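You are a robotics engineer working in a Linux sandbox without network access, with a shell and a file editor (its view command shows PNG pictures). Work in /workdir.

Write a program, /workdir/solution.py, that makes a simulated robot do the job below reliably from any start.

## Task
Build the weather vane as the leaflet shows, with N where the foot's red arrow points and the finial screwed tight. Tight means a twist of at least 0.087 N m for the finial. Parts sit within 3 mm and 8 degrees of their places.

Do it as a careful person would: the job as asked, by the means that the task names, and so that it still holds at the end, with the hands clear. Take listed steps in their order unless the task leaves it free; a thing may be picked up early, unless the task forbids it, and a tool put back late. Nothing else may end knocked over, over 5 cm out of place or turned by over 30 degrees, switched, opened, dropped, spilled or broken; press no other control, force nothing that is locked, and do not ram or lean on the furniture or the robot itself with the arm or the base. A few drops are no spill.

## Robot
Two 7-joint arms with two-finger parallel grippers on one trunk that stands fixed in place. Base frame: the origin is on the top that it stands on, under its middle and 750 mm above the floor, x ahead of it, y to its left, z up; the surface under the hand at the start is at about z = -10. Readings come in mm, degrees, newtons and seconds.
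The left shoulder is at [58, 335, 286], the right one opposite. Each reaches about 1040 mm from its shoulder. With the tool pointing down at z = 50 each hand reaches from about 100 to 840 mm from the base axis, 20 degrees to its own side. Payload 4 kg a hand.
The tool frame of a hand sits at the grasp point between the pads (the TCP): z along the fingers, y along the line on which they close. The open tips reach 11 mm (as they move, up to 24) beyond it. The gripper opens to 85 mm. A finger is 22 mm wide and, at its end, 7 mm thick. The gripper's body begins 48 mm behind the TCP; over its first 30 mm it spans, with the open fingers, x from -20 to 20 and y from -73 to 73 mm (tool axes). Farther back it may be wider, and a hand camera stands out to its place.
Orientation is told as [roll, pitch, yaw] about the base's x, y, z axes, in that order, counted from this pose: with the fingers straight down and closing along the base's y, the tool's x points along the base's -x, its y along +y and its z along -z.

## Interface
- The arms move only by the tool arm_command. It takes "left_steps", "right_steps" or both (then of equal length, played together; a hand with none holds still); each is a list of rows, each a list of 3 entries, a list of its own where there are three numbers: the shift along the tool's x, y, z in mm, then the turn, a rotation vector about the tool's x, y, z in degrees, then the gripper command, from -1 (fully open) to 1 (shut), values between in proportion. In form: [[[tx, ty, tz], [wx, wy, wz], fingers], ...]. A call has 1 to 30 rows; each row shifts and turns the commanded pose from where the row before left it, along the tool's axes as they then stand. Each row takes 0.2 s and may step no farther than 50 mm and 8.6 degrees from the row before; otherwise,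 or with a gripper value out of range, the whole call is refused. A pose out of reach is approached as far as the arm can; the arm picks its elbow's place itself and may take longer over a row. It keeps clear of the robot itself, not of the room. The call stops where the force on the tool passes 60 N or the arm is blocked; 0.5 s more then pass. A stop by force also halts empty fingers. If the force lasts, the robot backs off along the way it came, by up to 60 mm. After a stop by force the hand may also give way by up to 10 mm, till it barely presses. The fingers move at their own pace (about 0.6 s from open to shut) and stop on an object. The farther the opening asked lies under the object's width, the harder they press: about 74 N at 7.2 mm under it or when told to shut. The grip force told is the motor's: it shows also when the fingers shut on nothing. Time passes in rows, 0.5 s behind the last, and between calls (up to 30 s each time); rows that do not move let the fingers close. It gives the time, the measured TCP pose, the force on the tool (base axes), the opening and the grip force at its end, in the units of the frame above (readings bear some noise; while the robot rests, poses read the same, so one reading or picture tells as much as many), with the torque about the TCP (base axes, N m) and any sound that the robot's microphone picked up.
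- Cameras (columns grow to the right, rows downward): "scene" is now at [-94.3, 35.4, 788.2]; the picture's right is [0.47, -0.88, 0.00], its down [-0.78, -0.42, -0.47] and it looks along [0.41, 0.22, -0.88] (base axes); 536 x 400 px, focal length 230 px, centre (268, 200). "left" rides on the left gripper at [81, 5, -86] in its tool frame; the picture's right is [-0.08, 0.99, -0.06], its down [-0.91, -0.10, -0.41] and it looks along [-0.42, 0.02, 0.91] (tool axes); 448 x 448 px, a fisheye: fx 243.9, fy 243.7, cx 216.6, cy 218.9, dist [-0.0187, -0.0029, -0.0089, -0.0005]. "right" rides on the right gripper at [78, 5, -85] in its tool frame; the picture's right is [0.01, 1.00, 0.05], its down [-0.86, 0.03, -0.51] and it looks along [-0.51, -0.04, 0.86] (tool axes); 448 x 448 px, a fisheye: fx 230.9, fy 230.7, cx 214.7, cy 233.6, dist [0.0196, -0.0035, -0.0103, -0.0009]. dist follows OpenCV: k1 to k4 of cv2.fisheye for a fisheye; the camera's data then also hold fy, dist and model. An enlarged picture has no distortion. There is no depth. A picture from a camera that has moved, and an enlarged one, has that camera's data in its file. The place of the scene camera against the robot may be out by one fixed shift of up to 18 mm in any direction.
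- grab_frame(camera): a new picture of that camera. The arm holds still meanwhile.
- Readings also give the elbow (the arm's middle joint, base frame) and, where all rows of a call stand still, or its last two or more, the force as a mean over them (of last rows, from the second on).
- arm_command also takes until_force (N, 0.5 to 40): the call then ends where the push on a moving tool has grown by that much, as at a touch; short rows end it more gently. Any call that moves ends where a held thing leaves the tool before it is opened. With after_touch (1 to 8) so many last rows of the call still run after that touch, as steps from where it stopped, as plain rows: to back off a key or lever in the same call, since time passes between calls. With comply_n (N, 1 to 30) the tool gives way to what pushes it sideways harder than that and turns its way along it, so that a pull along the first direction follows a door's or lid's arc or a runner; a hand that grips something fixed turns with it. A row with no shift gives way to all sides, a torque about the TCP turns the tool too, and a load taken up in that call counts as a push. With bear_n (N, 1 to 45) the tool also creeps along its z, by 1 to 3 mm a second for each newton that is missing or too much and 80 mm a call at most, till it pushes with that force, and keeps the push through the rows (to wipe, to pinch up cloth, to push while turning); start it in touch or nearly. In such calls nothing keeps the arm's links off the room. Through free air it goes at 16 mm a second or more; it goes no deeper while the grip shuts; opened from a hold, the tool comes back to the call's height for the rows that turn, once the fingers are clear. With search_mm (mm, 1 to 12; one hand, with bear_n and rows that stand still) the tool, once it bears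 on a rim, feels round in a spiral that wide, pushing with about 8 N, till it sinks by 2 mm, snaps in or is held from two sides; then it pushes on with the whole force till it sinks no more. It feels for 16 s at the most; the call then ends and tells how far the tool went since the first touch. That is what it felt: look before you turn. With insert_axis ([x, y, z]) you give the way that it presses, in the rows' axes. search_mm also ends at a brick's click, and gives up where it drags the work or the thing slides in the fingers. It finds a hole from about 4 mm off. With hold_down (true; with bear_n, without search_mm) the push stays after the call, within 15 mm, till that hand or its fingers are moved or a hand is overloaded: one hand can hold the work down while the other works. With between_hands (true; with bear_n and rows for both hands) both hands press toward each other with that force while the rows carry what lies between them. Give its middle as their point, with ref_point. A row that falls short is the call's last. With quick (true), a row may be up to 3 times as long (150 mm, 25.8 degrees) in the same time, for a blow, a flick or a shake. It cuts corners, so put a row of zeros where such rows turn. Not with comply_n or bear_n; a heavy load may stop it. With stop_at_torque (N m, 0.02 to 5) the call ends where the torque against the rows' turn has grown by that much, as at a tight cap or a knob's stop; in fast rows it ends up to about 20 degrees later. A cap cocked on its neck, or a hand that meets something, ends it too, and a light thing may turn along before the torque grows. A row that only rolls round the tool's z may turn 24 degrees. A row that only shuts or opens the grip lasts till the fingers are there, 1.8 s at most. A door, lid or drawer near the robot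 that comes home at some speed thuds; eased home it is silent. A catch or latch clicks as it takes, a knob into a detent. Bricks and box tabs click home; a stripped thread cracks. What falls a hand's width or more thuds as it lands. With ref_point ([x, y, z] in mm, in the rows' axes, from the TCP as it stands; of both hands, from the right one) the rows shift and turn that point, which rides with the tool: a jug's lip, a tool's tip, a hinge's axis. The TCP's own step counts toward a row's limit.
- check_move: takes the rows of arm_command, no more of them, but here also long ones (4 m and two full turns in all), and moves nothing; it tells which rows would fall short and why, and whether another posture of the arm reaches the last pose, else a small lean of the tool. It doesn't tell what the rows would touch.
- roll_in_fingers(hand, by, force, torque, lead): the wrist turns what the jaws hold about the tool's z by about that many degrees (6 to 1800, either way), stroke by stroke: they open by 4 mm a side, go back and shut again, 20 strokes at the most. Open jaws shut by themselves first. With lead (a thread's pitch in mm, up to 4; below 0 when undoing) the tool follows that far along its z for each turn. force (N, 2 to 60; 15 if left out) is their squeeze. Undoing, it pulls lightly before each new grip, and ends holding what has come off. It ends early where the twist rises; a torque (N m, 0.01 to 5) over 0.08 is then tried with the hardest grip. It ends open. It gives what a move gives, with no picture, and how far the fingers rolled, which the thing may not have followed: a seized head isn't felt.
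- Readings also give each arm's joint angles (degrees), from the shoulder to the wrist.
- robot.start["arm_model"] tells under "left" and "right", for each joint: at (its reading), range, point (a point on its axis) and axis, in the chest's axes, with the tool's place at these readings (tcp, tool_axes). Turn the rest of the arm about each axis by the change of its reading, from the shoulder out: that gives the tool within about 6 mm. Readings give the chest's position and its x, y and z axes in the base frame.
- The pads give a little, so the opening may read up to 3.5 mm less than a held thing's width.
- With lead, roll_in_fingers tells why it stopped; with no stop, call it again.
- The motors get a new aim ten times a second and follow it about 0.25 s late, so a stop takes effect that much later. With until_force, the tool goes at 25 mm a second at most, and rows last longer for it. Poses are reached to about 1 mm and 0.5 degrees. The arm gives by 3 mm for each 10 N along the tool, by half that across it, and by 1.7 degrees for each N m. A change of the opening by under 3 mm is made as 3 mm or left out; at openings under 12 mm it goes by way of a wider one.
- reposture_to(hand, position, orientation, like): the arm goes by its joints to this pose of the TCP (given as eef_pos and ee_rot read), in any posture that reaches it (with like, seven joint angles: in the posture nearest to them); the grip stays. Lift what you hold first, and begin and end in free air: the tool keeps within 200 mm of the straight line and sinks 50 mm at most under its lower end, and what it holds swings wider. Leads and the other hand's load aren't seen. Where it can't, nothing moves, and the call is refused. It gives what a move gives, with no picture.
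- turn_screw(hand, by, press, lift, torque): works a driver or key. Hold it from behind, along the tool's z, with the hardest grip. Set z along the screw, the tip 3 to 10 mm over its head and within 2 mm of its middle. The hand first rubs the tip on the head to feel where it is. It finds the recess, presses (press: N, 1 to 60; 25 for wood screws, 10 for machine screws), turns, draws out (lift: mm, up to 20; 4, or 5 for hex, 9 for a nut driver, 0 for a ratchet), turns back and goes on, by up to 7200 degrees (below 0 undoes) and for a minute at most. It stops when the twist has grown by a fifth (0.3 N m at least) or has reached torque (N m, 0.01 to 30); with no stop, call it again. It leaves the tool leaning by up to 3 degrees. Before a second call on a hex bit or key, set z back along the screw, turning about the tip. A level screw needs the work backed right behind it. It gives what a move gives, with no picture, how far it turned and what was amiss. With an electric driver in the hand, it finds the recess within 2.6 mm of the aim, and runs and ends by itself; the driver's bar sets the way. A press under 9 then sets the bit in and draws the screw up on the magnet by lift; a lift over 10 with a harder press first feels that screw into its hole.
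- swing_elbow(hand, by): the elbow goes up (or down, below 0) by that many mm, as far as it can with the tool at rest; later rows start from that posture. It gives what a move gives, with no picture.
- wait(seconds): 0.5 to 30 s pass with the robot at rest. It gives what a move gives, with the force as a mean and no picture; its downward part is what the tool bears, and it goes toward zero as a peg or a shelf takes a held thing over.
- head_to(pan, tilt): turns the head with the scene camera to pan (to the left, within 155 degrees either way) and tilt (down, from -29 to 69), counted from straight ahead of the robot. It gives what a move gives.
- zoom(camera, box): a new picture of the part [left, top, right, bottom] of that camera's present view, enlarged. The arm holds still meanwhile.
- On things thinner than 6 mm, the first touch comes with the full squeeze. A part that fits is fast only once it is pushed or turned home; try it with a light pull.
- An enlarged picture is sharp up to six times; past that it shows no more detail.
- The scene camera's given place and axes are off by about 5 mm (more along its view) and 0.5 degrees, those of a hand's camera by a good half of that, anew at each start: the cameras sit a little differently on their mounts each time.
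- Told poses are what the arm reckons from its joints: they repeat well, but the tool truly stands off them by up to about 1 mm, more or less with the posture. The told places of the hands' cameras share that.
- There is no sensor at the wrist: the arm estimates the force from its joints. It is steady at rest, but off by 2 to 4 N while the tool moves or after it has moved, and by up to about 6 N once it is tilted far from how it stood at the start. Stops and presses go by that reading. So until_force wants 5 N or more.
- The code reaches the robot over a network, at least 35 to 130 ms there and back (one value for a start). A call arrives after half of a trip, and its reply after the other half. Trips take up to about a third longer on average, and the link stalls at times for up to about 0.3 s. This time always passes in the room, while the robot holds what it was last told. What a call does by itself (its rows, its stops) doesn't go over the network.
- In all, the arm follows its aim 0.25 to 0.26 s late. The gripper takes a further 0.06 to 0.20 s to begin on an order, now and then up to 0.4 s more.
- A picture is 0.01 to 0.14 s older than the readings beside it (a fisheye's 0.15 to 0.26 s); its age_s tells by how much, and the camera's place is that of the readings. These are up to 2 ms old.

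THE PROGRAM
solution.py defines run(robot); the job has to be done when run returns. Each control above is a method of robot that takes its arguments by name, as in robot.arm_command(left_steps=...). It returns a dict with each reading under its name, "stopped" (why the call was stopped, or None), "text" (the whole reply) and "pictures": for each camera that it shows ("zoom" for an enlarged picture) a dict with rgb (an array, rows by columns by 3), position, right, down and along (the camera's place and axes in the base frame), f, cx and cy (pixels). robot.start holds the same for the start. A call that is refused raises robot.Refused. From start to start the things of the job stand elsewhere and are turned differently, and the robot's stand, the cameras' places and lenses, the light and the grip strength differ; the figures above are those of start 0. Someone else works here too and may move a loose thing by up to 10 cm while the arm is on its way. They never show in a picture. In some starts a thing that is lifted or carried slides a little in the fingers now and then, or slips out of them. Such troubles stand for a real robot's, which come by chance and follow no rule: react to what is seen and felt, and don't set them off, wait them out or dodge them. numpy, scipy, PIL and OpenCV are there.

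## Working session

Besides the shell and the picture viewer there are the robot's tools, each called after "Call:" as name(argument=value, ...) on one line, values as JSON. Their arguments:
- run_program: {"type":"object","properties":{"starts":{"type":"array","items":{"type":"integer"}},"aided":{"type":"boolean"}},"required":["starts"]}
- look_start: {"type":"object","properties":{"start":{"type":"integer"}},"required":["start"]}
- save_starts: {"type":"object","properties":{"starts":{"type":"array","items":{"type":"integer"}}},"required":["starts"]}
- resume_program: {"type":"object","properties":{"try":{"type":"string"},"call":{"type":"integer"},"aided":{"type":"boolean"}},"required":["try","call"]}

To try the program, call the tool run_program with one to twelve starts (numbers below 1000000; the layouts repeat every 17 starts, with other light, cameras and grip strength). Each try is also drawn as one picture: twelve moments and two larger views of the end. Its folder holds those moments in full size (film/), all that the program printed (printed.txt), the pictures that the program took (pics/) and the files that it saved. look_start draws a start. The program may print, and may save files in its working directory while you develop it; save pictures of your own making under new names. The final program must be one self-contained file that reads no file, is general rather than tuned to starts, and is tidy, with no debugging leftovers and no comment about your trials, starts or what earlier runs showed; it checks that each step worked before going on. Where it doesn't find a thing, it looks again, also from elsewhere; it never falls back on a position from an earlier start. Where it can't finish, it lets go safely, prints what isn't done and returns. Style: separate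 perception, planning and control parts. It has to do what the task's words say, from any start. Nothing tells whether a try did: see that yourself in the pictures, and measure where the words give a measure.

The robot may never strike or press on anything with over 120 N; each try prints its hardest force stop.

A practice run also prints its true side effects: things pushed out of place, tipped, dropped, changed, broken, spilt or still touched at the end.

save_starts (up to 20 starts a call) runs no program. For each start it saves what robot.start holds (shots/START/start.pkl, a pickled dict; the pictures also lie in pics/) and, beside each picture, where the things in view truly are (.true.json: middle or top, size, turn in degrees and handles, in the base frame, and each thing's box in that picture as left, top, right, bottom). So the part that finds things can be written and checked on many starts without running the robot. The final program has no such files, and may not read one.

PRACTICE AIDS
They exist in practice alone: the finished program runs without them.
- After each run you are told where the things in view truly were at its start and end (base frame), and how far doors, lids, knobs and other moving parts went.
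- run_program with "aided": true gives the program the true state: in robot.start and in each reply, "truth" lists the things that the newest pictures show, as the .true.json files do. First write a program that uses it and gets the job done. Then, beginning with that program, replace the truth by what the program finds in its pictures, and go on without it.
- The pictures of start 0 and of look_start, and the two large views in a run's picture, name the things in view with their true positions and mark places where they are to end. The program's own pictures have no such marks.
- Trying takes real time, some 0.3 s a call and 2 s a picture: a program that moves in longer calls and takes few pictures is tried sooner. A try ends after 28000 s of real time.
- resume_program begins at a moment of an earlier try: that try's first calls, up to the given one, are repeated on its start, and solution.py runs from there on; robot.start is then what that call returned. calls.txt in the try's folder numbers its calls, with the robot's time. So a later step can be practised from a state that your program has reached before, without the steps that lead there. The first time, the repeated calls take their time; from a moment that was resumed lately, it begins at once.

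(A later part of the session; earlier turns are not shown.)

```bash
cd /workdir && wc -l src/*.py && cat src/a_geometry.py src/b1_shapes.py src/b2_scene.py
```

```text
  137 src/a_geometry.py
  198 src/b1_shapes.py
  103 src/b2_scene.py
  164 src/c1_fit.py
  221 src/c2_find.py
  204 src/d1_kinematics.py
   49 src/d2_plan.py
  193 src/d3_grasp.py
  186 src/e1_control.py
  192 src/f1_lookout.py
  221 src/f2_fitter.py
 1868 total
"""Builds the weather vane of the leaflet with two arms and their hand cameras.

Lengths are in mm, angles in degrees, poses are 4 x 4 matrices in the base frame.
The file has these parts: geometry, shapes, the scene, perception, planning, control and the job.
"""
import itertools
from collections import namedtuple
from contextlib import contextmanager, suppress
from copy import copy
from functools import lru_cache

import cv2
import numpy as np
from scipy.spatial import ConvexHull
from scipy.spatial.transform import Rotation

# =============================================================================
# Geometry
# =============================================================================

X, Y, Z = np.eye(3)
TOOL_DOWN = np.diag([-1.0, 1.0, -1.0, 1.0])
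inverse = np.linalg.inv


def length(vectors):
    return np.sqrt(np.einsum("...i,...i", vectors, vectors))


def unit(vectors):
    return vectors / np.maximum(length(vectors), 1e-9)[..., None]


def turn(axis, degrees):
    """The pose (or poses) turned about a unit axis through the origin."""
    angle = np.radians(degrees)[..., None, None]
    cross = np.zeros((4, 4))
    cross[:3, :3] = [[0, -axis[2], axis[1]], [axis[2], 0, -axis[0]], [-axis[1], axis[0], 0]]
    return np.eye(4) + np.sin(angle) * cross + (1 - np.cos(angle)) * (cross @ cross)


def shift(offset):
    """The pose (or poses) shifted by an offset."""
    offset = np.asarray(offset, float)
    pose = np.tile(np.eye(4), offset.shape[:-1] + (1, 1))
    pose[..., :3, 3] = offset
    return pose


def placed(pose, points):
    """Points given in a pose's axes, told in the axes that the pose is given in."""
    return points @ np.swapaxes(pose[..., :3, :3], -1, -2) + pose[..., None, :3, 3]


def nudged(pose, step):
    """The pose shifted by step[:3] and turned about its own origin by the vector step[3:]."""
    result = pose.copy()
    result[:3, :3] = Rotation.from_rotvec(step[3:6], degrees=True).as_matrix() @ pose[:3, :3]
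    result[:3, 3] += step[:3]
    return result


def step_between(start, end):
    """The step that nudges one pose (or each of many) onto another."""
    rotation = end[..., :3, :3] @ np.swapaxes(start[..., :3, :3], -1, -2)
    return np.concatenate([end[..., :3, 3] - start[..., :3, 3],
                           Rotation.from_matrix(rotation).as_rotvec(degrees=True)], -1)


def between(start, end, stride, swing):
    """Poses along the straight way to `end`, at most `stride` and `swing` apart."""
    step = step_between(start, end)
    count = int(max(1, np.ceil(length(step[:3]) / stride), np.ceil(length(step[3:]) / swing)))
    return [nudged(start, step * (i + 1) / count) for i in range(count)]


def raised(pose, height):
    return shift(height * Z) @ pose


def heading(pose):
    return np.degrees(np.arctan2(pose[1, 0], pose[0, 0]))


def lean(pose):
    """The angle between a pose's z and the vertical."""
    return np.degrees(np.arccos(np.clip(pose[..., 2, 2], -1, 1)))


Solid = namedtuple("Solid", "pose half radius")   # a box, grown by a radius in its x and y


def rod(start, end, radius, overhang=0.0):
    start, end = np.asarray(start, float), np.asarray(end, float)
    pose = shift((start + end) / 2)
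    pose[:3, :3] = Rotation.align_vectors(unit(end - start), Z)[0].as_matrix()
    return Solid(pose, (length(end - start) / 2 + overhang) * Z, radius)


def box(pose, low, high, radius=0.0):
    low, high = np.asarray(low, float), np.asarray(high, float)
    return Solid(pose @ shift((low + high) / 2), (high - low) / 2 - radius * (X + Y), radius)


def distance(points, solid):
    over = np.maximum(np.abs((points - solid.pose[:3, 3]) @ solid.pose[:3, :3]) - solid.half, 0)
    return np.sqrt(np.maximum(length(over[..., :2]) - solid.radius, 0) ** 2 + over[..., 2] ** 2)


def clearance(centres, radii, solids):
    """How far each set of spheres keeps from the solids, up to 40 mm; centres is (sets, spheres, 3)."""
    result = np.full(len(centres), 40.0)
    middle = (centres.min(1) + centres.max(1)) / 2
    spread = (length(centres - middle[:, None]) + radii).max(1)
    for solid in solids:
        near = distance(middle, solid) - spread < result
        if near.any():
            result[near] = np.minimum(result[near], (distance(centres[near], solid) - radii).min(1))
    return result


def obstructed(eyes, points, solids, margin):
    """Which lines from the eye (or eyes) to the points pass within the margin of a solid."""
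    eyes, points = np.broadcast_arrays(eyes, points)
    result = np.zeros(len(points), bool)
    for solid in solids:
        off_line = length(np.cross(solid.pose[:3, 3] - points, unit(eyes - points)))
        near = np.flatnonzero(~result & (off_line < length(solid.half) + solid.radius + margin))
        nearest, stride = (eyes[near] + points[near]) / 2, (eyes[near] - points[near]) / 4
        for _ in range(8):
            gap = distance(nearest, solid)
            result[near] |= gap < margin
            falls = distance(nearest + stride / 50, solid) < gap
            nearest, stride = nearest + np.where(falls[:, None], stride, -stride), stride / 2
    return result


# =============================================================================
# Shapes
# =============================================================================

class Shape:
    """A body made of convex pieces, with closed lines (rims of holes, paint) marked on it.

    Edges below the height `shade` are lost in the body's own shadow.
    """

    def __init__(self, pieces, marks=(), shade=-1.0):
        self.pieces, self.marks, self.shade = [np.asarray(p, float) for p in pieces], list(marks), shade
        self.corners = np.concatenate(self.pieces)
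        self.middle = (self.corners.min(0) + self.corners.max(0)) / 2
        self.radius = length(self.corners - self.middle).max()
        planes, ends, sides, owners = [], [], [], []
        for index, piece in enumerate(self.pieces):
            hull = ConvexHull(piece)
            planes.append(np.unique(hull.equations.round(5), axis=0))
            for face, corner in np.ndindex(len(hull.simplices), 3):
                other = hull.neighbors[face, corner]
                normals = hull.equations[[face, other], :3]
                if face < other and normals[0] @ normals[1] < 0.9999:
                    ends.append(piece[np.delete(hull.simplices[face], corner)])
                    sides.append(normals)
                    owners.append(index)
        for line, normal in self.marks:
            ends += list(zip(line, np.roll(line, 1, 0)))
            sides += [(normal, normal)] * len(line)
            owners += [-1] * len(line)
        self.planes, self.first_planes = np.concatenate(planes), np.cumsum([0] + [len(p) for p in planes[:-1]])
        self.ends, self.sides, self.owners = np.array(ends), np.array(sides), np.array(owners)
        self.sharp = ((self.sides[:, 0] * self.sides[:, 1]).sum(1) < 0.5) | (self.owners < 0)

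    def scaled(self, scale):
        return Shape([p * scale for p in self.pieces], [(line * scale, n) for line, n in self.marks], self.shade)

    def hides(self, points, eye):
        """Which of the points lie behind or within the body, seen from the eye."""
        at_point = points @ self.planes[:, :3].T + self.planes[:, 3] + 0.02
        at_eye = self.planes[:, :3] @ eye + self.planes[:, 3] + 0.02
        crossing = at_point / (at_point - at_eye + 1e-12)
        enter = np.where(at_point > 0, np.where(at_eye > 0, 2, crossing), 0)
        leave = np.where((at_point <= 0) & (at_eye > 0), crossing, 1)
        return (np.maximum.reduceat(enter, self.first_planes, 1)
                < np.minimum.reduceat(leave, self.first_planes, 1)).any(1)

    def edges(self, eye, spacing):
        """Points along the edges that show from the eye, their directions, and which are outline."""
        facing = (self.sides * (eye - self.ends[:, :1])).sum(2) > 0
        outline = facing[:, 0] != facing[:, 1]
        shown = np.flatnonzero(outline | (self.sharp & facing.all(1)))
        spans = self.ends[shown, 1] - self.ends[shown, 0]
        run = np.append(0, np.cumsum(length(np.cross(spans, unit(eye - self.middle)))))
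        where = np.interp(np.arange(spacing / 2, run[-1], spacing), run, range(len(run)))
        edge, share = where.astype(int), where[:, None] % 1
        points, owners = self.ends[shown[edge], 0] + share * spans[edge], self.owners[shown[edge]]
        within = np.maximum.reduceat(points @ self.planes[:, :3].T + self.planes[:, 3], self.first_planes, 1) < 0.01
        keep = ((within.sum(1) < 2) | (owners < 0)) & (points[:, 2] > self.shade) & ~self.hides(points, eye)
        return points[keep], unit(spans[edge])[keep], outline[shown[edge]][keep]


def block(xs, ys, zs):
    return np.array(list(itertools.product(xs, ys, zs)), float)


def slab(outline, thickness):
    """A convex outline in x and z, made thick along y."""
    return np.array([(x, y, z) for x, z in outline for y in (-thickness / 2, thickness / 2)], float)


def circle(radius, z, count=32):
    angles = (np.arange(count) + 0.5) * 2 * np.pi / count
    return np.column_stack([radius * np.cos(angles), radius * np.sin(angles), np.full(count, z)])


def lathe(*profile):
    return np.concatenate([circle(radius, z) for radius, z in profile])


def bore(radius, height, count=32):
    return [(circle(radius, height, count), Z), (circle(radius, 0, count), -Z)]


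def tube(radius, height, bevel=0.7):
    return lathe((radius - bevel, 0), (radius, bevel), (radius, height - bevel), (radius - bevel, height))


def letter(*strokes):
    return Shape([block((-14, 14), (-9.9, 9.9), (0, 12.3)), block((-15.9, 15.9), (-9.9, 9.9), (12.3, 16))]
                 + [slab(stroke, 8) for stroke in strokes])


def bar(left, right, low, high):
    return list(itertools.product((left, right), (low, high)))


def fourfold(*pieces):
    return [placed(turn(Z, angle), piece) for angle in (0, 90, 180, 270) for piece in pieces]


PLATE, SQUARE_TOP, THREAD_FOOT, SPINDLE_TOP = 8.0, 73.0, 184.0, 194.3
TENON_RADIUS, TENON_FOOT, TENON_TOP = 85.0, 10.0, 21.0
FOOT_PLATE = np.concatenate([block((-60, 60), (-60, 60), (1.3, PLATE - 1.3)), block((-58.7, 58.7), (-58.7, 58.7), (0, PLATE))])
ARROW = np.array([(-24, 30, PLATE), (24, 30, PLATE), (0, 58, PLATE)])

# The kit at its nominal size; the size of the kit at hand is measured on its foot.
# The foot's y points north. A letter reads along its x.
SHAPES = {
    "plate": Shape([FOOT_PLATE]),
    "foot": Shape([FOOT_PLATE, block((-5, 5), (-5, 5), (PLATE, SQUARE_TOP)), lathe((4, SQUARE_TOP), (4, THREAD_FOOT)),
                   lathe((3.7, THREAD_FOOT), (3.7, SPINDLE_TOP - 1.3), (2.9, SPINDLE_TOP))], [(ARROW, Z)], 5),
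    "rain cone": Shape([lathe((26, 0), (26, 9), (13, 20))], bore(7.6, 20) + [(circle(13, 20), Z)]),
    "short sleeve": Shape([tube(13, 22)], bore(7.7, 22)),
    "compass cross": Shape([block((-13, 13), (-13, 13), (0, 26))] + fourfold(
        block((13, 71.2), (-5.8, 5.8), (0.2, TENON_FOOT)), block((71.2, 98.9), (-9.8, 9.8), (0.2, TENON_FOOT)),
        np.concatenate([block((78, 92), (-4, 4), (TENON_FOOT, TENON_TOP - 1)),
                        block((79, 91), (-3, 3), (TENON_TOP,))])), bore(7.6, 26, 4)),
    "N": letter(bar(-16, -9, 16, 56), bar(9, 16, 16, 56), [(-9, 44), (-9, 56), (9, 28), (9, 16)]),
    "E": letter(bar(-15, -8, 16, 56), bar(-8, 15, 16, 23), bar(-8, 10, 32.5, 39.5), bar(-8, 15, 49, 56)),
    "S": letter(*[[(s * x, 36 + s * z) for x, z in stroke] for s in (1, -1) for stroke in (
        [(-15, 13), (-9, 20), (15, 20), (15, 13)], bar(-15, -8, 3.5, 13))],
        [(-15, 39.5), (9, 39.5), (15, 32.5), (-9, 32.5)]),
    "W": letter(*[[(s * x, z) for x, z in stroke] for s in (1, -1) for stroke in (
        [(5, 16), (12, 16), (20, 56), (13.5, 56)], [(0, 33), (5, 16), (7.76, 29), (3.3, 46), (0, 46)])]),
    "copper ball": Shape([lathe(*[(np.sqrt(18 ** 2 - z ** 2), z + 15) for z in np.linspace(-15, 15, 9)])],
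                         bore(4.55, 30) + bore(9.95, 30)),
    "long sleeve": Shape([tube(9, 40)], bore(4.55, 40)),
    "bearing ring": Shape([tube(14, 10)], bore(4.55, 10)),
    "fish vane": Shape([tube(11, 26), block((-30, 70), (-3.5, 3.5), (9.3, 16.7)),
                        slab([(70, 0), (70, 26), (110, 13)], 10),
                        slab([(-94, 14), (-72, 3), (-51, 0), (-33, 3), (-26, 14), (-34, 29), (-75, 30), (-94, 20)], 3),
                        slab([(-75, 30), (-66, 46), (-34, 29)], 3),
                        slab([(-94, 20), (-112, 36), (-106, 16), (-94, 14)], 3),
                        slab([(-94, 14), (-112, 0), (-106, 16), (-94, 20)], 3)], bore(4.55, 26)),
    "finial": Shape([lathe((13.2, 0), (14, 0.8), (14, 13.6), (7, 18)),
                     lathe((7, 18), (9.8, 25), (8.8, 27.7), (2, 42))], [(circle(4.4, 0), -Z)]),
}
LETTERS = ("N", "E", "S", "W")
TUBES = ("short sleeve", "copper ball", "long sleeve", "bearing ring")
ROUND = TUBES + ("rain cone", "finial")
GREY = ("rain cone", "short sleeve", "compass cross", "long sleeve")

# The leaflet's steps in their order: the part, what carries it, and its place on that.
STEPS = {
    "rain cone": ("foot", shift(8 * Z)),
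    "short sleeve": ("foot", shift(28 * Z)),
    "compass cross": ("foot", shift(50 * Z)),
    "S": ("compass cross", shift((0, -TENON_RADIUS, TENON_FOOT)) @ turn(Z, 90)),
    "N": ("compass cross", shift((0, TENON_RADIUS, TENON_FOOT)) @ turn(Z, 90)),
    "W": ("compass cross", shift((-TENON_RADIUS, 0, TENON_FOOT))),
    "E": ("compass cross", shift((TENON_RADIUS, 0, TENON_FOOT))),
    "copper ball": ("foot", shift(76 * Z)),
    "long sleeve": ("foot", shift(106 * Z)),
    "bearing ring": ("foot", shift(146 * Z)),
    "fish vane": ("foot", shift(156 * Z)),
    "finial": ("foot", shift(THREAD_FOOT * Z)),
}


def symmetries(name):
    """The turns that leave a part as it was."""
    stride = 15 if name in ROUND else {"plate": 90, "compass cross": 90, "W": 180}.get(name, 360)
    return turn(Z, np.arange(0, 360, stride))


def resting_turns(name):
    """The ways in which a part can rest on the table, the usual one first."""
    if name in LETTERS:
        edge = {"N": 90, "W": 84}.get(name, 91)
        return [np.eye(4), turn(X, 98.5), turn(X, -98.5), turn(Y, edge), turn(Y, -edge), turn(X, 180)]
    if name in TUBES:
        return [np.eye(4), turn(Y, 90)]
    if name == "finial":
        return [turn(Y, 109), np.eye(4)]
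    return [np.eye(4)] + {"fish vane": [turn(X, 90), turn(X, -90)], "rain cone": [turn(Y, 180), turn(Y, 90)],
                          "compass cross": [turn(Y, 180)]}.get(name, [])


def tip_reach(gap):
    """How far the fingertips stand beyond the TCP at this opening."""
    return np.sqrt(57.15 ** 2 - (gap / 2 - 4.9) ** 2) - 32.3


@lru_cache(maxsize=None)
def hand_shape(gap):
    """The hand, a little larger than life: what it may hide from a camera."""
    tip, side = tip_reach(gap), gap / 2
    knuckle = [(x, y + dy, z + dz) for x in (-20, 20) for y, z in ((12.7, -77), (side + 7.8, tip - 45))
               for dy, dz, _ in circle(7, 0, 8)]
    half = [np.concatenate([block((-11.7, 11.7), (side - 0.7, side + 8.3), (tip, tip - 39)),
                            block((-9, 9), (side + 15,), (tip - 12, tip - 45))]), np.array(knuckle),
            np.concatenate([block((-15, 15), (side + 8, side + 34), (tip - 41, tip - 52)),
                            block((-15, 15), (20, 58 + side * 0.4), (-75, -100))])]
    return Shape(half + [piece * [1, -1, 1] for piece in half] + [
        block((-19, 19), (-40, 40), (-51, -105)), block((-38, 38), (-38, 38), (-66, -150))])


# =============================================================================
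# The scene
# =============================================================================

MAST = [rod((0, 0, -20), (0, 0, 71), 50), rod((0, 0, 71), (0, 0, 88), 33), box(np.eye(4), (-107, -27, 87), (71, 27, 108), 4),
        rod((-80, 0, 95), (-80, 0, 126), 35), rod((0, 0, 107), (-163, 0, 735), 20), rod((-150, 0, 740), (-150, 0, 950), 105)]
# The foot is screwed to the table. In its axes: the table top, the wall with its sill, and the next tables.
TABLE = box(np.eye(4), (-700, -360, -100), (700, 475, 100))
ROOM = [box(np.eye(4), (-2000, 490, -100), (2000, 900, 2000)), box(np.eye(4), (-2000, 420, 440), (2000, 900, 525)),
        box(np.eye(4), (-2000, -1000, -100), (-850, 900, 300)), box(np.eye(4), (850, -1000, -100), (2000, 900, 300))]
PAGE_LEAN, PAGE_HALF_WIDTH, PAGE_HEIGHT = 30.0, 199.0, 287.0

Leaflet = namedtuple("Leaflet", "pose size doubt")   # the pose is that of the middle of the page's lower edge


class Scene:
    """What is known of the table and of the things on it."""

    def __init__(self):
        self.table = -5.0
        self.scale, self.shapes = 1.0, SHAPES
        self.poses = {}
        self.last_seen = {}   # the poses of parts that have since been taken or lost
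        self.mounted = []
        self.leaflet = None

    def resize(self, scale):
        self.scale, self.shapes = scale, {name: shape.scaled(scale) for name, shape in SHAPES.items()}

    def remove(self, name):
        self.last_seen[name] = self.poses.pop(name)

    def enter(self, name, pose):
        """Notes where a loose part is, and forgets any other that was thought to be there."""
        for other in self.loose_parts(self.middle(name, pose), self.shapes[name].radius):
            if min(distance(self.middle(other), solid) for solid in self.solids_of(name, pose)) < 5:
                self.remove(other)
        self.poses[name] = pose

    def accounts_for(self, name, pose):
        """Whether something is known to be where this part would be."""
        return min(distance(self.middle(name, pose), solid) for solid in self.solids()) < 5

    def middle(self, name, pose=None):
        return placed(self.poses[name] if pose is None else pose, self.shapes[name].middle[None])[0]

    def resting(self, name, rotation, spot):
        """The pose of a part that rests, turned like this, with its middle over the spot."""
        shape = self.shapes[name]
        offset = spot[:2] - self.middle(name, rotation)[:2]
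        return shift((*offset, self.table - placed(rotation, shape.corners)[:, 2].min())) @ rotation

    def goal(self, name):
        carrier, place = STEPS[name]
        return self.poses[carrier] @ shift((self.scale - 1) * place[:3, 3]) @ place

    def loose_parts(self, point, reach):
        """The parts not yet mounted that come within reach of a point, seen from above; the nearest first."""
        gaps = {name: length((self.middle(name) - point)[:2]) - self.shapes[name].radius
                for name in self.poses if name in STEPS and name not in self.mounted}
        return sorted((name for name in gaps if gaps[name] < reach), key=gaps.get)

    def covers(self, *but):
        return [(self.shapes[name], pose) for name, pose in self.poses.items() if name not in but]

    def on_table(self, points, margin=0):
        local = placed(inverse(self.poses["foot"] @ TABLE.pose), points)
        return (np.abs(local) < TABLE.half - margin)[..., :2].all(-1)

    def solids_of(self, name, pose):
        pieces = self.shapes[name].pieces
        if name in LETTERS:
            pieces = [np.concatenate(pieces[:2]), np.concatenate(pieces[2:])]
        solids = []
        for piece in pieces:
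            low, high = piece.min(0), piece.max(0)
            is_round = length(piece[:, :2]).max() < 1.02 * high[:2].min()
            solids.append(box(pose, low, high, high[:2].min() * is_round))
        return solids

    def fixtures(self):
        """The mast, the room and the leaflet, as far as they are known."""
        solids = list(MAST)
        if "foot" in self.poses:
            solids += [solid._replace(pose=self.poses["foot"] @ solid.pose) for solid in ROOM]
        if self.leaflet is not None:
            (stand, size, doubt), side = self.leaflet, PAGE_HALF_WIDTH
            solids += [box(stand @ pose, np.multiply(low, size) - doubt, np.multiply(high, size) + doubt)
                       for pose, low, high in ((turn(X, -PAGE_LEAN), (-side, 0, 0), (side, 5, PAGE_HEIGHT)),
                                               (np.eye(4), (-side, 60, 0), (side, 182, 104)),
                                               (np.eye(4), (-side, 115, 0), (side, 170, 200)))]
        return solids

    def vane(self, *but):
        """The solids of the foot and of what is mounted on it."""
        return [solid for name in ["foot"] + self.mounted if name not in but
                for solid in self.solids_of(name, self.poses[name])]

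    def solids(self, *but):
        return self.fixtures() + [solid for name, pose in self.poses.items() if name not in but
                                  for solid in self.solids_of(name, pose)]
```

```bash
cd /workdir && cat src/c1_fit.py src/c2_find.py
```

```text
# =============================================================================
# Perception
# =============================================================================

SURE, LIKELY = 0.8, 0.65   # shares of a body's edges that a picture must show in place


class Picture:
    """A picture with its camera.

    `correction` is the camera's true pose in its told one; `covers` are (shape, pose) close before it.
    """

    def __init__(self, data, correction=np.eye(4), covers=()):
        self.rgb = np.asarray(data["rgb"], np.float32)
        self.size = np.array(self.rgb.shape[1::-1])
        self.told = shift(data["position"])
        self.told[:3, :3] = Rotation.from_matrix(
            np.column_stack([data["right"], data["down"], data["along"]])).as_matrix()
        self.pose, self.covers = self.told @ correction, list(covers)
        self.eye = self.pose[:3, 3]
        self.focal = np.array([data["f"], data.get("fy", data["f"])])
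        self.centre = np.array([data["cx"], data["cy"]]) - 0.5
        self.distortion = np.append(1, data["dist"])[::-1] if data.get("model") == "fisheye" else None
        self.blurred = {}

    def project(self, points, pose=np.eye(4)):
        local = placed(inverse(self.pose) @ pose, points)
        if self.distortion is None:
            return local[..., :2] / np.maximum(local[..., 2:], 1) * self.focal + self.centre
        angle = np.arctan2(length(local[..., :2]), local[..., 2])[..., None]
        bent = angle * np.polyval(self.distortion, np.minimum(angle, 1.2) ** 2)
        return unit(local[..., :2]) * bent * self.focal + self.centre

    def shows(self, points, covers=()):
        """Which of the points lie in the picture, with no cover before them."""
        pixels, rays = self.project(points), unit(points - self.eye)
        shown = ((pixels > 4) & (pixels < self.size - 5)).all(1) & (rays @ self.pose[:3, 2] > 0.55)
        for shape, pose in self.covers + list(covers):
            near = shown & (length(np.cross(placed(pose, shape.middle[None]) - self.eye, rays)) < shape.radius)
            if near.any():
                shown[near] = ~shape.hides(placed(inverse(pose), points[near]), placed(inverse(pose), self.eye[None])[0])
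        return shown

    def sample(self, pixels, blur):
        blur = round(blur, 1)
        if blur not in self.blurred:
            self.blurred[blur] = cv2.GaussianBlur(self.rgb, (0, 0), blur)
        return cv2.remap(self.blurred[blur], pixels.astype(np.float32), None, cv2.INTER_CUBIC,
                         borderMode=cv2.BORDER_REPLICATE).clip(0, 255)

    def grain(self, point):
        """The size of a pixel at that point."""
        return max((point - self.eye) @ self.pose[:3, 2], 20) / self.focal[0]


Match = namedtuple("Match", "points pixels normals offsets strength outline grain share_shown")
# One body in one picture. `pose_of` gives its pose from the unknowns; `covers` are (shape, pose) before it.
Sight = namedtuple("Sight", "picture shape pose_of covers", defaults=[()])


def match_edges(picture, shape, pose, covers, search):
    """Finds the picture's edge next to each point on the body's edges, within `search` mm."""
    eye = picture.eye[None]
    grain = picture.grain(placed(pose, shape.middle[None])[0])
    points, directions, outline = shape.edges(placed(inverse(pose), eye)[0], max(4 * grain, 0.8))
    pixels = picture.project(points, pose)
    keep = picture.shows(placed(pose, points), covers)
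    points, pixels, outline = points[keep], pixels[keep], outline[keep]
    if not len(points):
        return Match(points, pixels, pixels, np.zeros(0), np.zeros(0), outline, grain, 0.0)
    along = unit(picture.project(points + 0.1 * directions[keep], pose) - pixels)
    normals = along[:, ::-1] * [1, -1]
    stride = max(search / grain, 4) / 10
    steps = np.arange(-12, 13)
    across = pixels[:, None] + (steps * stride)[:, None] * normals[:, None]
    colours = sum(picture.sample(across + side * along[:, None], max(0.7, 0.6 * stride)) for side in (-2, 0, 2)) / 3
    slope = length(colours[:, 2:] - colours[:, :-2]) / min(2 * stride, 2.5)
    before, at, after = slope[:, :-2], slope[:, 1:-1], slope[:, 2:]
    contrast = np.maximum(at - 0.8, 0) / (colours[:, 2:-2].mean(2) + 40)
    strength = np.where((at >= before) & (at > after), contrast / (contrast + 0.05), 0)
    best = np.arange(len(points)), np.argmax(strength * np.exp(-(steps[2:-2] / 11) ** 2), 1)
    peak = np.clip((after - before)[best] / (2 * (2 * at - after - before)[best] + 1e-6), -1, 1)
    return Match(points, pixels, normals, (best[1] - 10 + peak) * stride, strength[best], outline, grain, keep.mean())


def support(matches, tolerance=0.4):
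    """The share of the bodies' edges that the pictures show in place; outlines count most."""
    found = sum(((np.abs(m.offsets) < max(1.2, tolerance / m.grain)) * np.minimum(1, m.strength / 0.35))
                @ np.where(m.outline, 1, 0.3) for m in matches)
    return found / (sum(np.where(m.outline, 1, 0.3).sum() for m in matches) + 5)


def fit(sights, spread, searches=(3, 2, 1.2, 0.8), start=None):
    """The unknowns that lay the bodies' edges on those in the pictures, and the last matches.

    `spread` tells how far from zero each unknown is likely to be.
    """
    spread = np.asarray(spread, float)
    values = np.zeros(len(spread)) if start is None else np.array(start, float)
    free = np.flatnonzero(spread)
    for search in searches:
        misses, rates, weights, widths = [], [], [], []
        for picture, shape, pose_of, covers in sights:
            match = match_edges(picture, shape, pose_of(values), covers, search)
            moved = picture.project(match.points, np.array([pose_of(values + 0.01 * e) for e in np.eye(len(spread))[free]]))
            rates.append(((moved - match.pixels) * match.normals).sum(2).T * match.grain / 0.01)
            misses.append(match.offsets * match.grain)
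            weights.append(match.strength * np.where(match.outline, 1, 0.5) / (0.5 + 2 * match.grain) ** 2)
            widths.append(np.full(len(match.points), max(search / 3, match.grain)))
        misses, rates, weights, widths = map(np.concatenate, (misses, rates, weights, widths))
        step = np.zeros(len(free))
        for leniency in (4, 2, 1, 1, 1):
            trust = weights / (1 + ((misses - rates @ step) / (leniency * widths)) ** 2) ** 2
            step = np.linalg.solve(rates.T * trust @ rates + np.diag(spread[free] ** -2),
                                   rates.T * trust @ misses - values[free] / spread[free] ** 2)
        values[free] += step
    return values, [match_edges(s.picture, s.shape, s.pose_of(values), s.covers, searches[-1]) for s in sights]


Finding = namedtuple("Finding", "name pose support match")


def refit(picture, scene, name, pose, spread, searches=(3, 2, 1.2, 0.8), covers=()):
    """Lays a body on the picture. `spread` is for its shifts, its turns about its middle and its seeming size in percent."""
    pivot = shift(scene.middle(name, pose))
    from_pivot = inverse(pivot) @ pose

    def pose_of(values):
        return pivot @ nudged(np.eye(4), values) @ np.diag([1 + 0.02 * np.tanh(values[6] / 2)] * 3 + [1]) @ from_pivot

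    values, matches = fit([Sight(picture, scene.shapes[name], pose_of, scene.covers(name) + list(covers))], spread, searches)
    return Finding(name, pose_of(np.append(values[:6], 0)), support(matches), matches[0])


def calibrate(views, foot, camera_spread):
    """Measures the foot and the cameras together, from views of it given as (camera, picture).

    Returns the foot's pose, the kit's scale, each camera's correction and each view's support.
    The unknowns are the foot's place, heading and scale, six for each camera and a small shift for each view.
    """
    cameras = sorted({camera for camera, _ in views})

    def foot_pose(values):
        return shift(values[:3]) @ foot @ turn(Z, values[3])

    def correction(values, camera):
        return nudged(np.eye(4), values[5 + 6 * cameras.index(camera):])

    def sight(index, camera, picture):
        def pose_of(values):
            true_camera = shift(values[::-1][3 * index:][:3]) @ picture.told @ correction(values, camera)
            return picture.pose @ inverse(true_camera) @ foot_pose(values) @ np.diag([1 + values[4] / 100] * 3 + [1])
        return Sight(picture, SHAPES["foot"], pose_of)

    spread = np.concatenate([(30, 30, 3, 5, 4), np.tile((1, 1, 1, 0.1, 0.1, 0.1), len(cameras)) * camera_spread,
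                             np.full(3 * len(views), 0.1 * camera_spread)])
    values, matches = fit([sight(i, *view) for i, view in enumerate(views)], spread, (14, 11, 8, 6, 4, 3, 2, 1.5, 1, 0.8))
    OFFS[:]=[values[::-1][:3*len(views)].reshape(-1,3)]  #DBG
    return (foot_pose(values), 1 + values[4] / 100, {camera: correction(values, camera) for camera in cameras},
            [support([match], 0.6) for match in matches])
OFFS=[]  #DBG


def table_grid(centre, reach, cell):
    """Points on the table round a centre, as rows along y and columns along x."""
    ticks = np.arange(-round(reach / cell), round(reach / cell) + 1) * cell
    return centre + ticks[None, :, None] * X + ticks[:, None, None] * Y


def flattened(points, eye, height):
    """Where the rays from the eye through the points come down to this height."""
    return eye + (points - eye) * ((eye[2] - height) / np.maximum(eye[2] - points[..., 2:], 10))


# Places on the leaflet's page, from the middle of its lower edge, that are printed and that are blank.
INK = [(x, 269) for x in range(-175, 15, 26)] + [
    (-152, 192), (-77, 213), (0, 215), (77, 207), (153, 195), (-153, 113), (-76, 130), (-80, 100), (5, 120),
    (80, 105), (153, 112), (153, 138), (-154, 42), (-178, 25), (-38, 25), (-38, 48), (-45, 68), (114, 32), (114, 52)]
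BLANK = [(x, 271) for x in range(55, 190, 32)] + [
    (-176, 225), (-127, 235), (-38, 222), (32, 215), (113, 225), (115, 182), (47, 140), (115, 140), (-172, 58),
    (-115, 48), (-92, 25), (-92, 68), (15, 25), (15, 65), (55, 22), (55, 60), (170, 22), (170, 68)]


def locate_leaflet(picture, table, eye, doubt):
    """The leaflet as a picture taken from this eye shows it, or None."""
    points = placed(turn(X, -PAGE_LEAN), np.array([(x, 0, z) for x, z in INK + BLANK]))
    pattern = np.repeat([-1 / len(INK), 1 / len(BLANK)], [len(INK), len(BLANK)])
    grey = np.log(picture.rgb.mean(2) + 20)
    fine, coarse = (cv2.GaussianBlur(grey, (0, 0), blur / picture.grain(500 * X)) for blur in (6, 30))
    relief = np.clip(fine - coarse, -0.25, 0.15)
    best = np.array([[500, 0, -90, 1.05]])
    for stride, counts in ((14, (20, 45, 11, 2)), (5, (2, 2, 2, 2)), (1.5, (2, 2, 2, 2))):
        steps = np.array(list(itertools.product(*[range(-n, n + 1) for n in counts]))) * [1, 1, 0.43, 0.003] * stride
        trials = (best[:, None] + steps).reshape(-1, 4)
        likeness = []
        for batch in np.array_split(trials, len(trials) // 10000 + 1):
            poses = shift(batch[:, :3] * [1, 1, 0] + table * Z + picture.eye - eye) @ turn(Z, batch[:, 2])
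            pixels = picture.project(points * batch[:, 3, None, None], poses)
            light = cv2.remap(relief, pixels.astype(np.float32), None, cv2.INTER_LINEAR)
            likeness.append(light @ pattern / (2 * light.std(1) + 0.05))
        likeness = np.concatenate(likeness)
        best = trials[np.argsort(-likeness)[:100]]
    x, y, yaw, size = best[0]
    return Leaflet(shift((x, y, table)) @ turn(Z, yaw), size, doubt) if likeness.max() > 0.66 else None


def redness(picture, grid):
    colours = np.log(picture.sample(picture.project(grid), 3 / picture.grain(grid.mean((0, 1)))) + 25)
    return 2 * (colours[..., 0] - colours[..., 1]) - np.abs(colours[..., 1] - colours[..., 2])


def red_spots(picture, scene, count=6):
    """The reddest spots of the table, where the foot's arrow may be."""
    grid = table_grid(np.array([350, 0, scene.table]), 600, 4)[:, 70:-50]
    red = redness(picture, grid)
    red -= cv2.GaussianBlur(red, (0, 0), 8)
    peaks = red == cv2.dilate(red, np.ones((25, 25)))
    return grid[peaks][np.argsort(-red[peaks])[:count]]


def unexplained_spots(picture, scene, solids):
    """The (place, radius) of each patch that stands out from the table and belongs to none of the solids."""
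    cell = 3
    grid = table_grid(picture.eye * [1, 1, 0] + scene.table * Z, 600, cell)
    colours = picture.sample(picture.project(grid), 0.8)
    table = cv2.medianBlur(colours.astype(np.uint8), 41)
    odd = np.abs(np.log((colours + 15) / (table + 15.0))).max(2) > 0.2
    sharp = cv2.morphologyEx(np.log(colours + 15), cv2.MORPH_GRADIENT, np.ones((3, 3))).max(2) > 0.3
    odd &= (cv2.dilate(sharp.astype(np.uint8), np.ones((5, 5))) > 0) & scene.on_table(grid)
    odd[odd] = picture.shows(grid[odd])
    odd[odd] = ~obstructed(picture.eye, grid[odd], solids, 6)
    count, labels = cv2.connectedComponents(cv2.dilate(odd.astype(np.uint8), np.ones((3, 3))))
    patches = sorted((grid[odd & (labels == label)] for label in range(1, count)), key=len, reverse=True)
    spots = [((patch.min(0) + patch.max(0)) / 2, length(np.ptp(patch, axis=0)) / 2) for patch in patches if len(patch) > 15]
    return [(place, radius) for place, radius in spots if radius < 190]


def edge_maps(picture, grid, cell):
    """For eight directions: how plainly an edge of that direction runs by each point of the grid."""
    blur = max(0.7, 0.5 * cell / picture.grain(grid.mean((0, 1))))
    dy, dx = np.gradient(np.log(picture.sample(picture.project(grid), blur) + 30), axis=(0, 1))
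    maps = []
    for cos, sin in turn(Z, np.arange(8) * 22.5)[:, :2, 0].astype(np.float32):
        contrast = np.maximum(length(dy * cos - dx * sin) - 1.5 * length(dx * cos + dy * sin) - 0.015, 0)
        maps.append(cv2.GaussianBlur(cv2.dilate(contrast / (contrast + 0.06), np.ones((3, 3))), (0, 0), 0.8))
    return np.array(maps)


def rough_matches(picture, scene, spot, ways, slack):
    """Slides each (name, resting turn) over the table round the spot, in all headings.

    Returns (likeness, name, pose) of the best few.
    """
    cell, reach = 1.5, 150
    maps = edge_maps(picture, table_grid(spot, reach * cell, cell), cell)
    found = []
    for name, rest in ways:
        shape, upright = scene.shapes[name], abs(rest[2, 2]) > 0.99
        free = int((slack + 0.3 * shape.radius) / cell)
        windows = np.lib.stride_tricks.sliding_window_view(maps, (2 * free + 1,) * 2, (1, 2))
        period = 360 if not upright else 1 if name in ROUND else 360 / len(symmetries(name))
        scored = []
        for yaw in np.arange(0, period, 400 / shape.radius):
            pose = scene.resting(name, turn(Z, yaw) @ rest, spot)
            pose = scene.resting(name, turn(Z, yaw) @ rest, flattened(spot, picture.eye, scene.middle(name, pose)[2]))
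            points, directions, outline = shape.edges(placed(inverse(pose), picture.eye[None])[0], 2 + shape.radius / 30)
            flat, ahead = (flattened(placed(pose, p), picture.eye, scene.table) for p in (points, points + directions))
            bins = np.round(np.arctan2(*(ahead - flat).T[1::-1]) * 8 / np.pi).astype(int) % 8
            column, row = (np.round((flat - spot).T[:2] / cell).astype(int) + reach - free)
            inside = (np.minimum(row, column) >= 0) & (np.maximum(row, column) < windows.shape[1])
            weights = np.where(outline, 1, 0.3)[inside].astype(np.float32)
            likeness = np.tensordot(weights, windows[bins[inside], row[inside], column[inside]], 1) / (weights.sum() + 3)
            slide = (np.array(np.unravel_index(likeness.argmax(), likeness.shape))[::-1] - free) * cell
            moved = flattened(spot + np.append(slide, 0), picture.eye, scene.middle(name, pose)[2])
            scored.append((likeness.max(), name, scene.resting(name, turn(Z, yaw) @ rest, moved)))
        peaks = [s for i, s in enumerate(scored) if s[0] >= max(scored[i - 1][0], scored[(i + 1) % len(scored)][0])]
        found += sorted(peaks, key=lambda s: -s[0])[:3]
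    return sorted(found, key=lambda s: -s[0])[:14]


def warmth(picture, shape, pose):
    """How much more yellow or red than the table a body looks."""
    inner = np.concatenate([0.7 * piece + 0.3 * piece.mean(0) for piece in shape.pieces])
    tints = [np.median(np.log((colours[..., 0] + 10) / (colours[..., 2] + 10)))
             for colours in (picture.sample(picture.project(inner, pose)[None], 1.0), picture.rgb[::8, ::8])]
    return tints[0] - tints[1]


def resting_spread(name, pose, room=4.0):
    """How far a part at rest may be off a pose."""
    upright = abs(pose[2, 2]) > 0.99
    return room, room, 0, 1 - upright, 1 - upright, 2 * room * (name not in ROUND or not upright), 1


def merit(finding):
    """Of two findings at one place, the one that explains more edges has more of this."""
    return (finding.support - 0.6) * np.sqrt(len(finding.match.points))


def identify(picture, scene, spot, names, slack=20):
    """The best finding among these parts at rest near the spot, or None."""
    def fitted(name, pose):
        return refit(picture, scene, name, pose, resting_spread(name, pose), (4, 3, 2, 1.2, 0.8))

    findings = []
    for choice in (slice(0, 1), slice(1, None)):
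        ways = [(name, rest) for name in names for rest in resting_turns(name)[choice]]
        for _, name, pose in rough_matches(picture, scene, spot, ways, slack):
            finding = fitted(name, pose)
            tint = warmth(picture, scene.shapes[name], finding.pose)
            if finding.match.share_shown > 0.5 and (tint < 0.3 if name in GREY else tint > 0.05):
                findings.append(finding)
        best = max(findings, key=merit, default=None)
        if best and best.name in LETTERS:
            best = max((fitted(name, best.pose @ turn(Z, yaw)) for name in LETTERS for yaw in (0, 180)), key=merit)
        if best and best.support > SURE:
            break
    return best


def is_legible(picture, finding):
    """Whether the finding is no letter, or one whose face is seen."""
    return finding.name not in LETTERS or abs(unit(picture.eye - finding.pose[:3, 3]) @ finding.pose[:3, 1]) > 0.4


def is_beyond_doubt(picture, finding):
    usual = abs(lean(finding.pose) - lean(resting_turns(finding.name)[0])) < 10
    return finding.support > SURE and usual and is_legible(picture, finding)


def find_foot(picture, scene, spot):
    """The pose and the seeming scale of the foot near the spot, or None."""
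    for _, _, pose in rough_matches(picture, scene, spot, [("plate", np.eye(4))], 35):
        quarters = pose @ symmetries("plate")
        red = redness(picture, placed(quarters, (ARROW + ARROW.mean(0)) / 2)).mean(1)
        if red.max() - np.median(red) > 0.3:
            pose, scale, _, supports = calibrate([("any", picture)], quarters[red.argmax()], 0)
            if supports[0] > 0.55:
                return pose, scale
    return None


def measure_hold(picture, scene, name, tool, hold, squash):
    """Finds a held part. It may have slid down or pivoted between the pads, which squash it by about so many percent.

    The seeming size is left free, for it tells the distance poorly.
    """
    def fitted(slide, pivoting):
        pose, pivot = raised(tool @ hold, -slide), tool.copy()
        pivot[:3, 3] = scene.middle(name, pose)

        def pose_of(values):
            sizes = 1 + (values[5] * (X + Y + Z) - values[6] * Y) / 100
            turned = pivot @ nudged(np.eye(4), np.r_[0, 0, 0, values[2:5]]) @ np.diag([*sizes, 1])
            return shift((*values[:2], 0)) @ turned @ inverse(pivot) @ pose

        values, matches = fit([Sight(picture, scene.shapes[name], pose_of, scene.covers(name))],
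                              (0.7, 0.7, 0.2, pivoting, 0.2, 1.5, squash), (4, 3, 2, 1.2, 0.8), (0,) * 6 + (squash,))
        oddness = 0.02 * (slide > 0) + slide / 500 + pivoting / 75 + length(values[:2]) / 30 + abs(values[5]) / 100
        finding = Finding(name, pose_of(np.append(values[:5], (0, 0))), support(matches), matches[0])
        return finding.support - oddness, finding

    return max(itertools.starmap(fitted, itertools.product((0, 3, 6, 9, 12), (0.3, 3))), key=lambda pair: pair[0])[1]


def find_on_carrier(picture, scene, name, rise):
    """Finds a part at its place, or caught on its way down there from the height `rise`."""
    shape, goal = scene.shapes[name], scene.goal(name)
    yaws = {"fish vane": range(0, 360, 6), "compass cross": range(-42, 45, 6)}.get(name, [0])
    poses = [raised(goal, height) @ turn(Z, yaw) for height in np.arange(-3, rise + 3, 3) for yaw in yaws]
    spread = 0.5, 0.5, 3, 1, 1, 4 * (name not in ROUND), 1
    home = refit(picture, scene, name, goal, spread)
    if home.support > SURE:
        return home
    poses.sort(key=lambda pose: -support([match_edges(picture, shape, pose, scene.covers(name), 3)], 3))
    return max([home] + [refit(picture, scene, name, pose, spread, (4, 3, 2, 1.2, 0.8)) for pose in poses[:8]], key=merit)


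def is_home(name, pose, goal):
    """Whether a part on its carrier is down at its place. Letters rock with the cross in its play."""
    step = step_between(goal, pose)
    return step[2] < (5 if name in LETTERS else 3.5) and length(step[3:]) < 6
```

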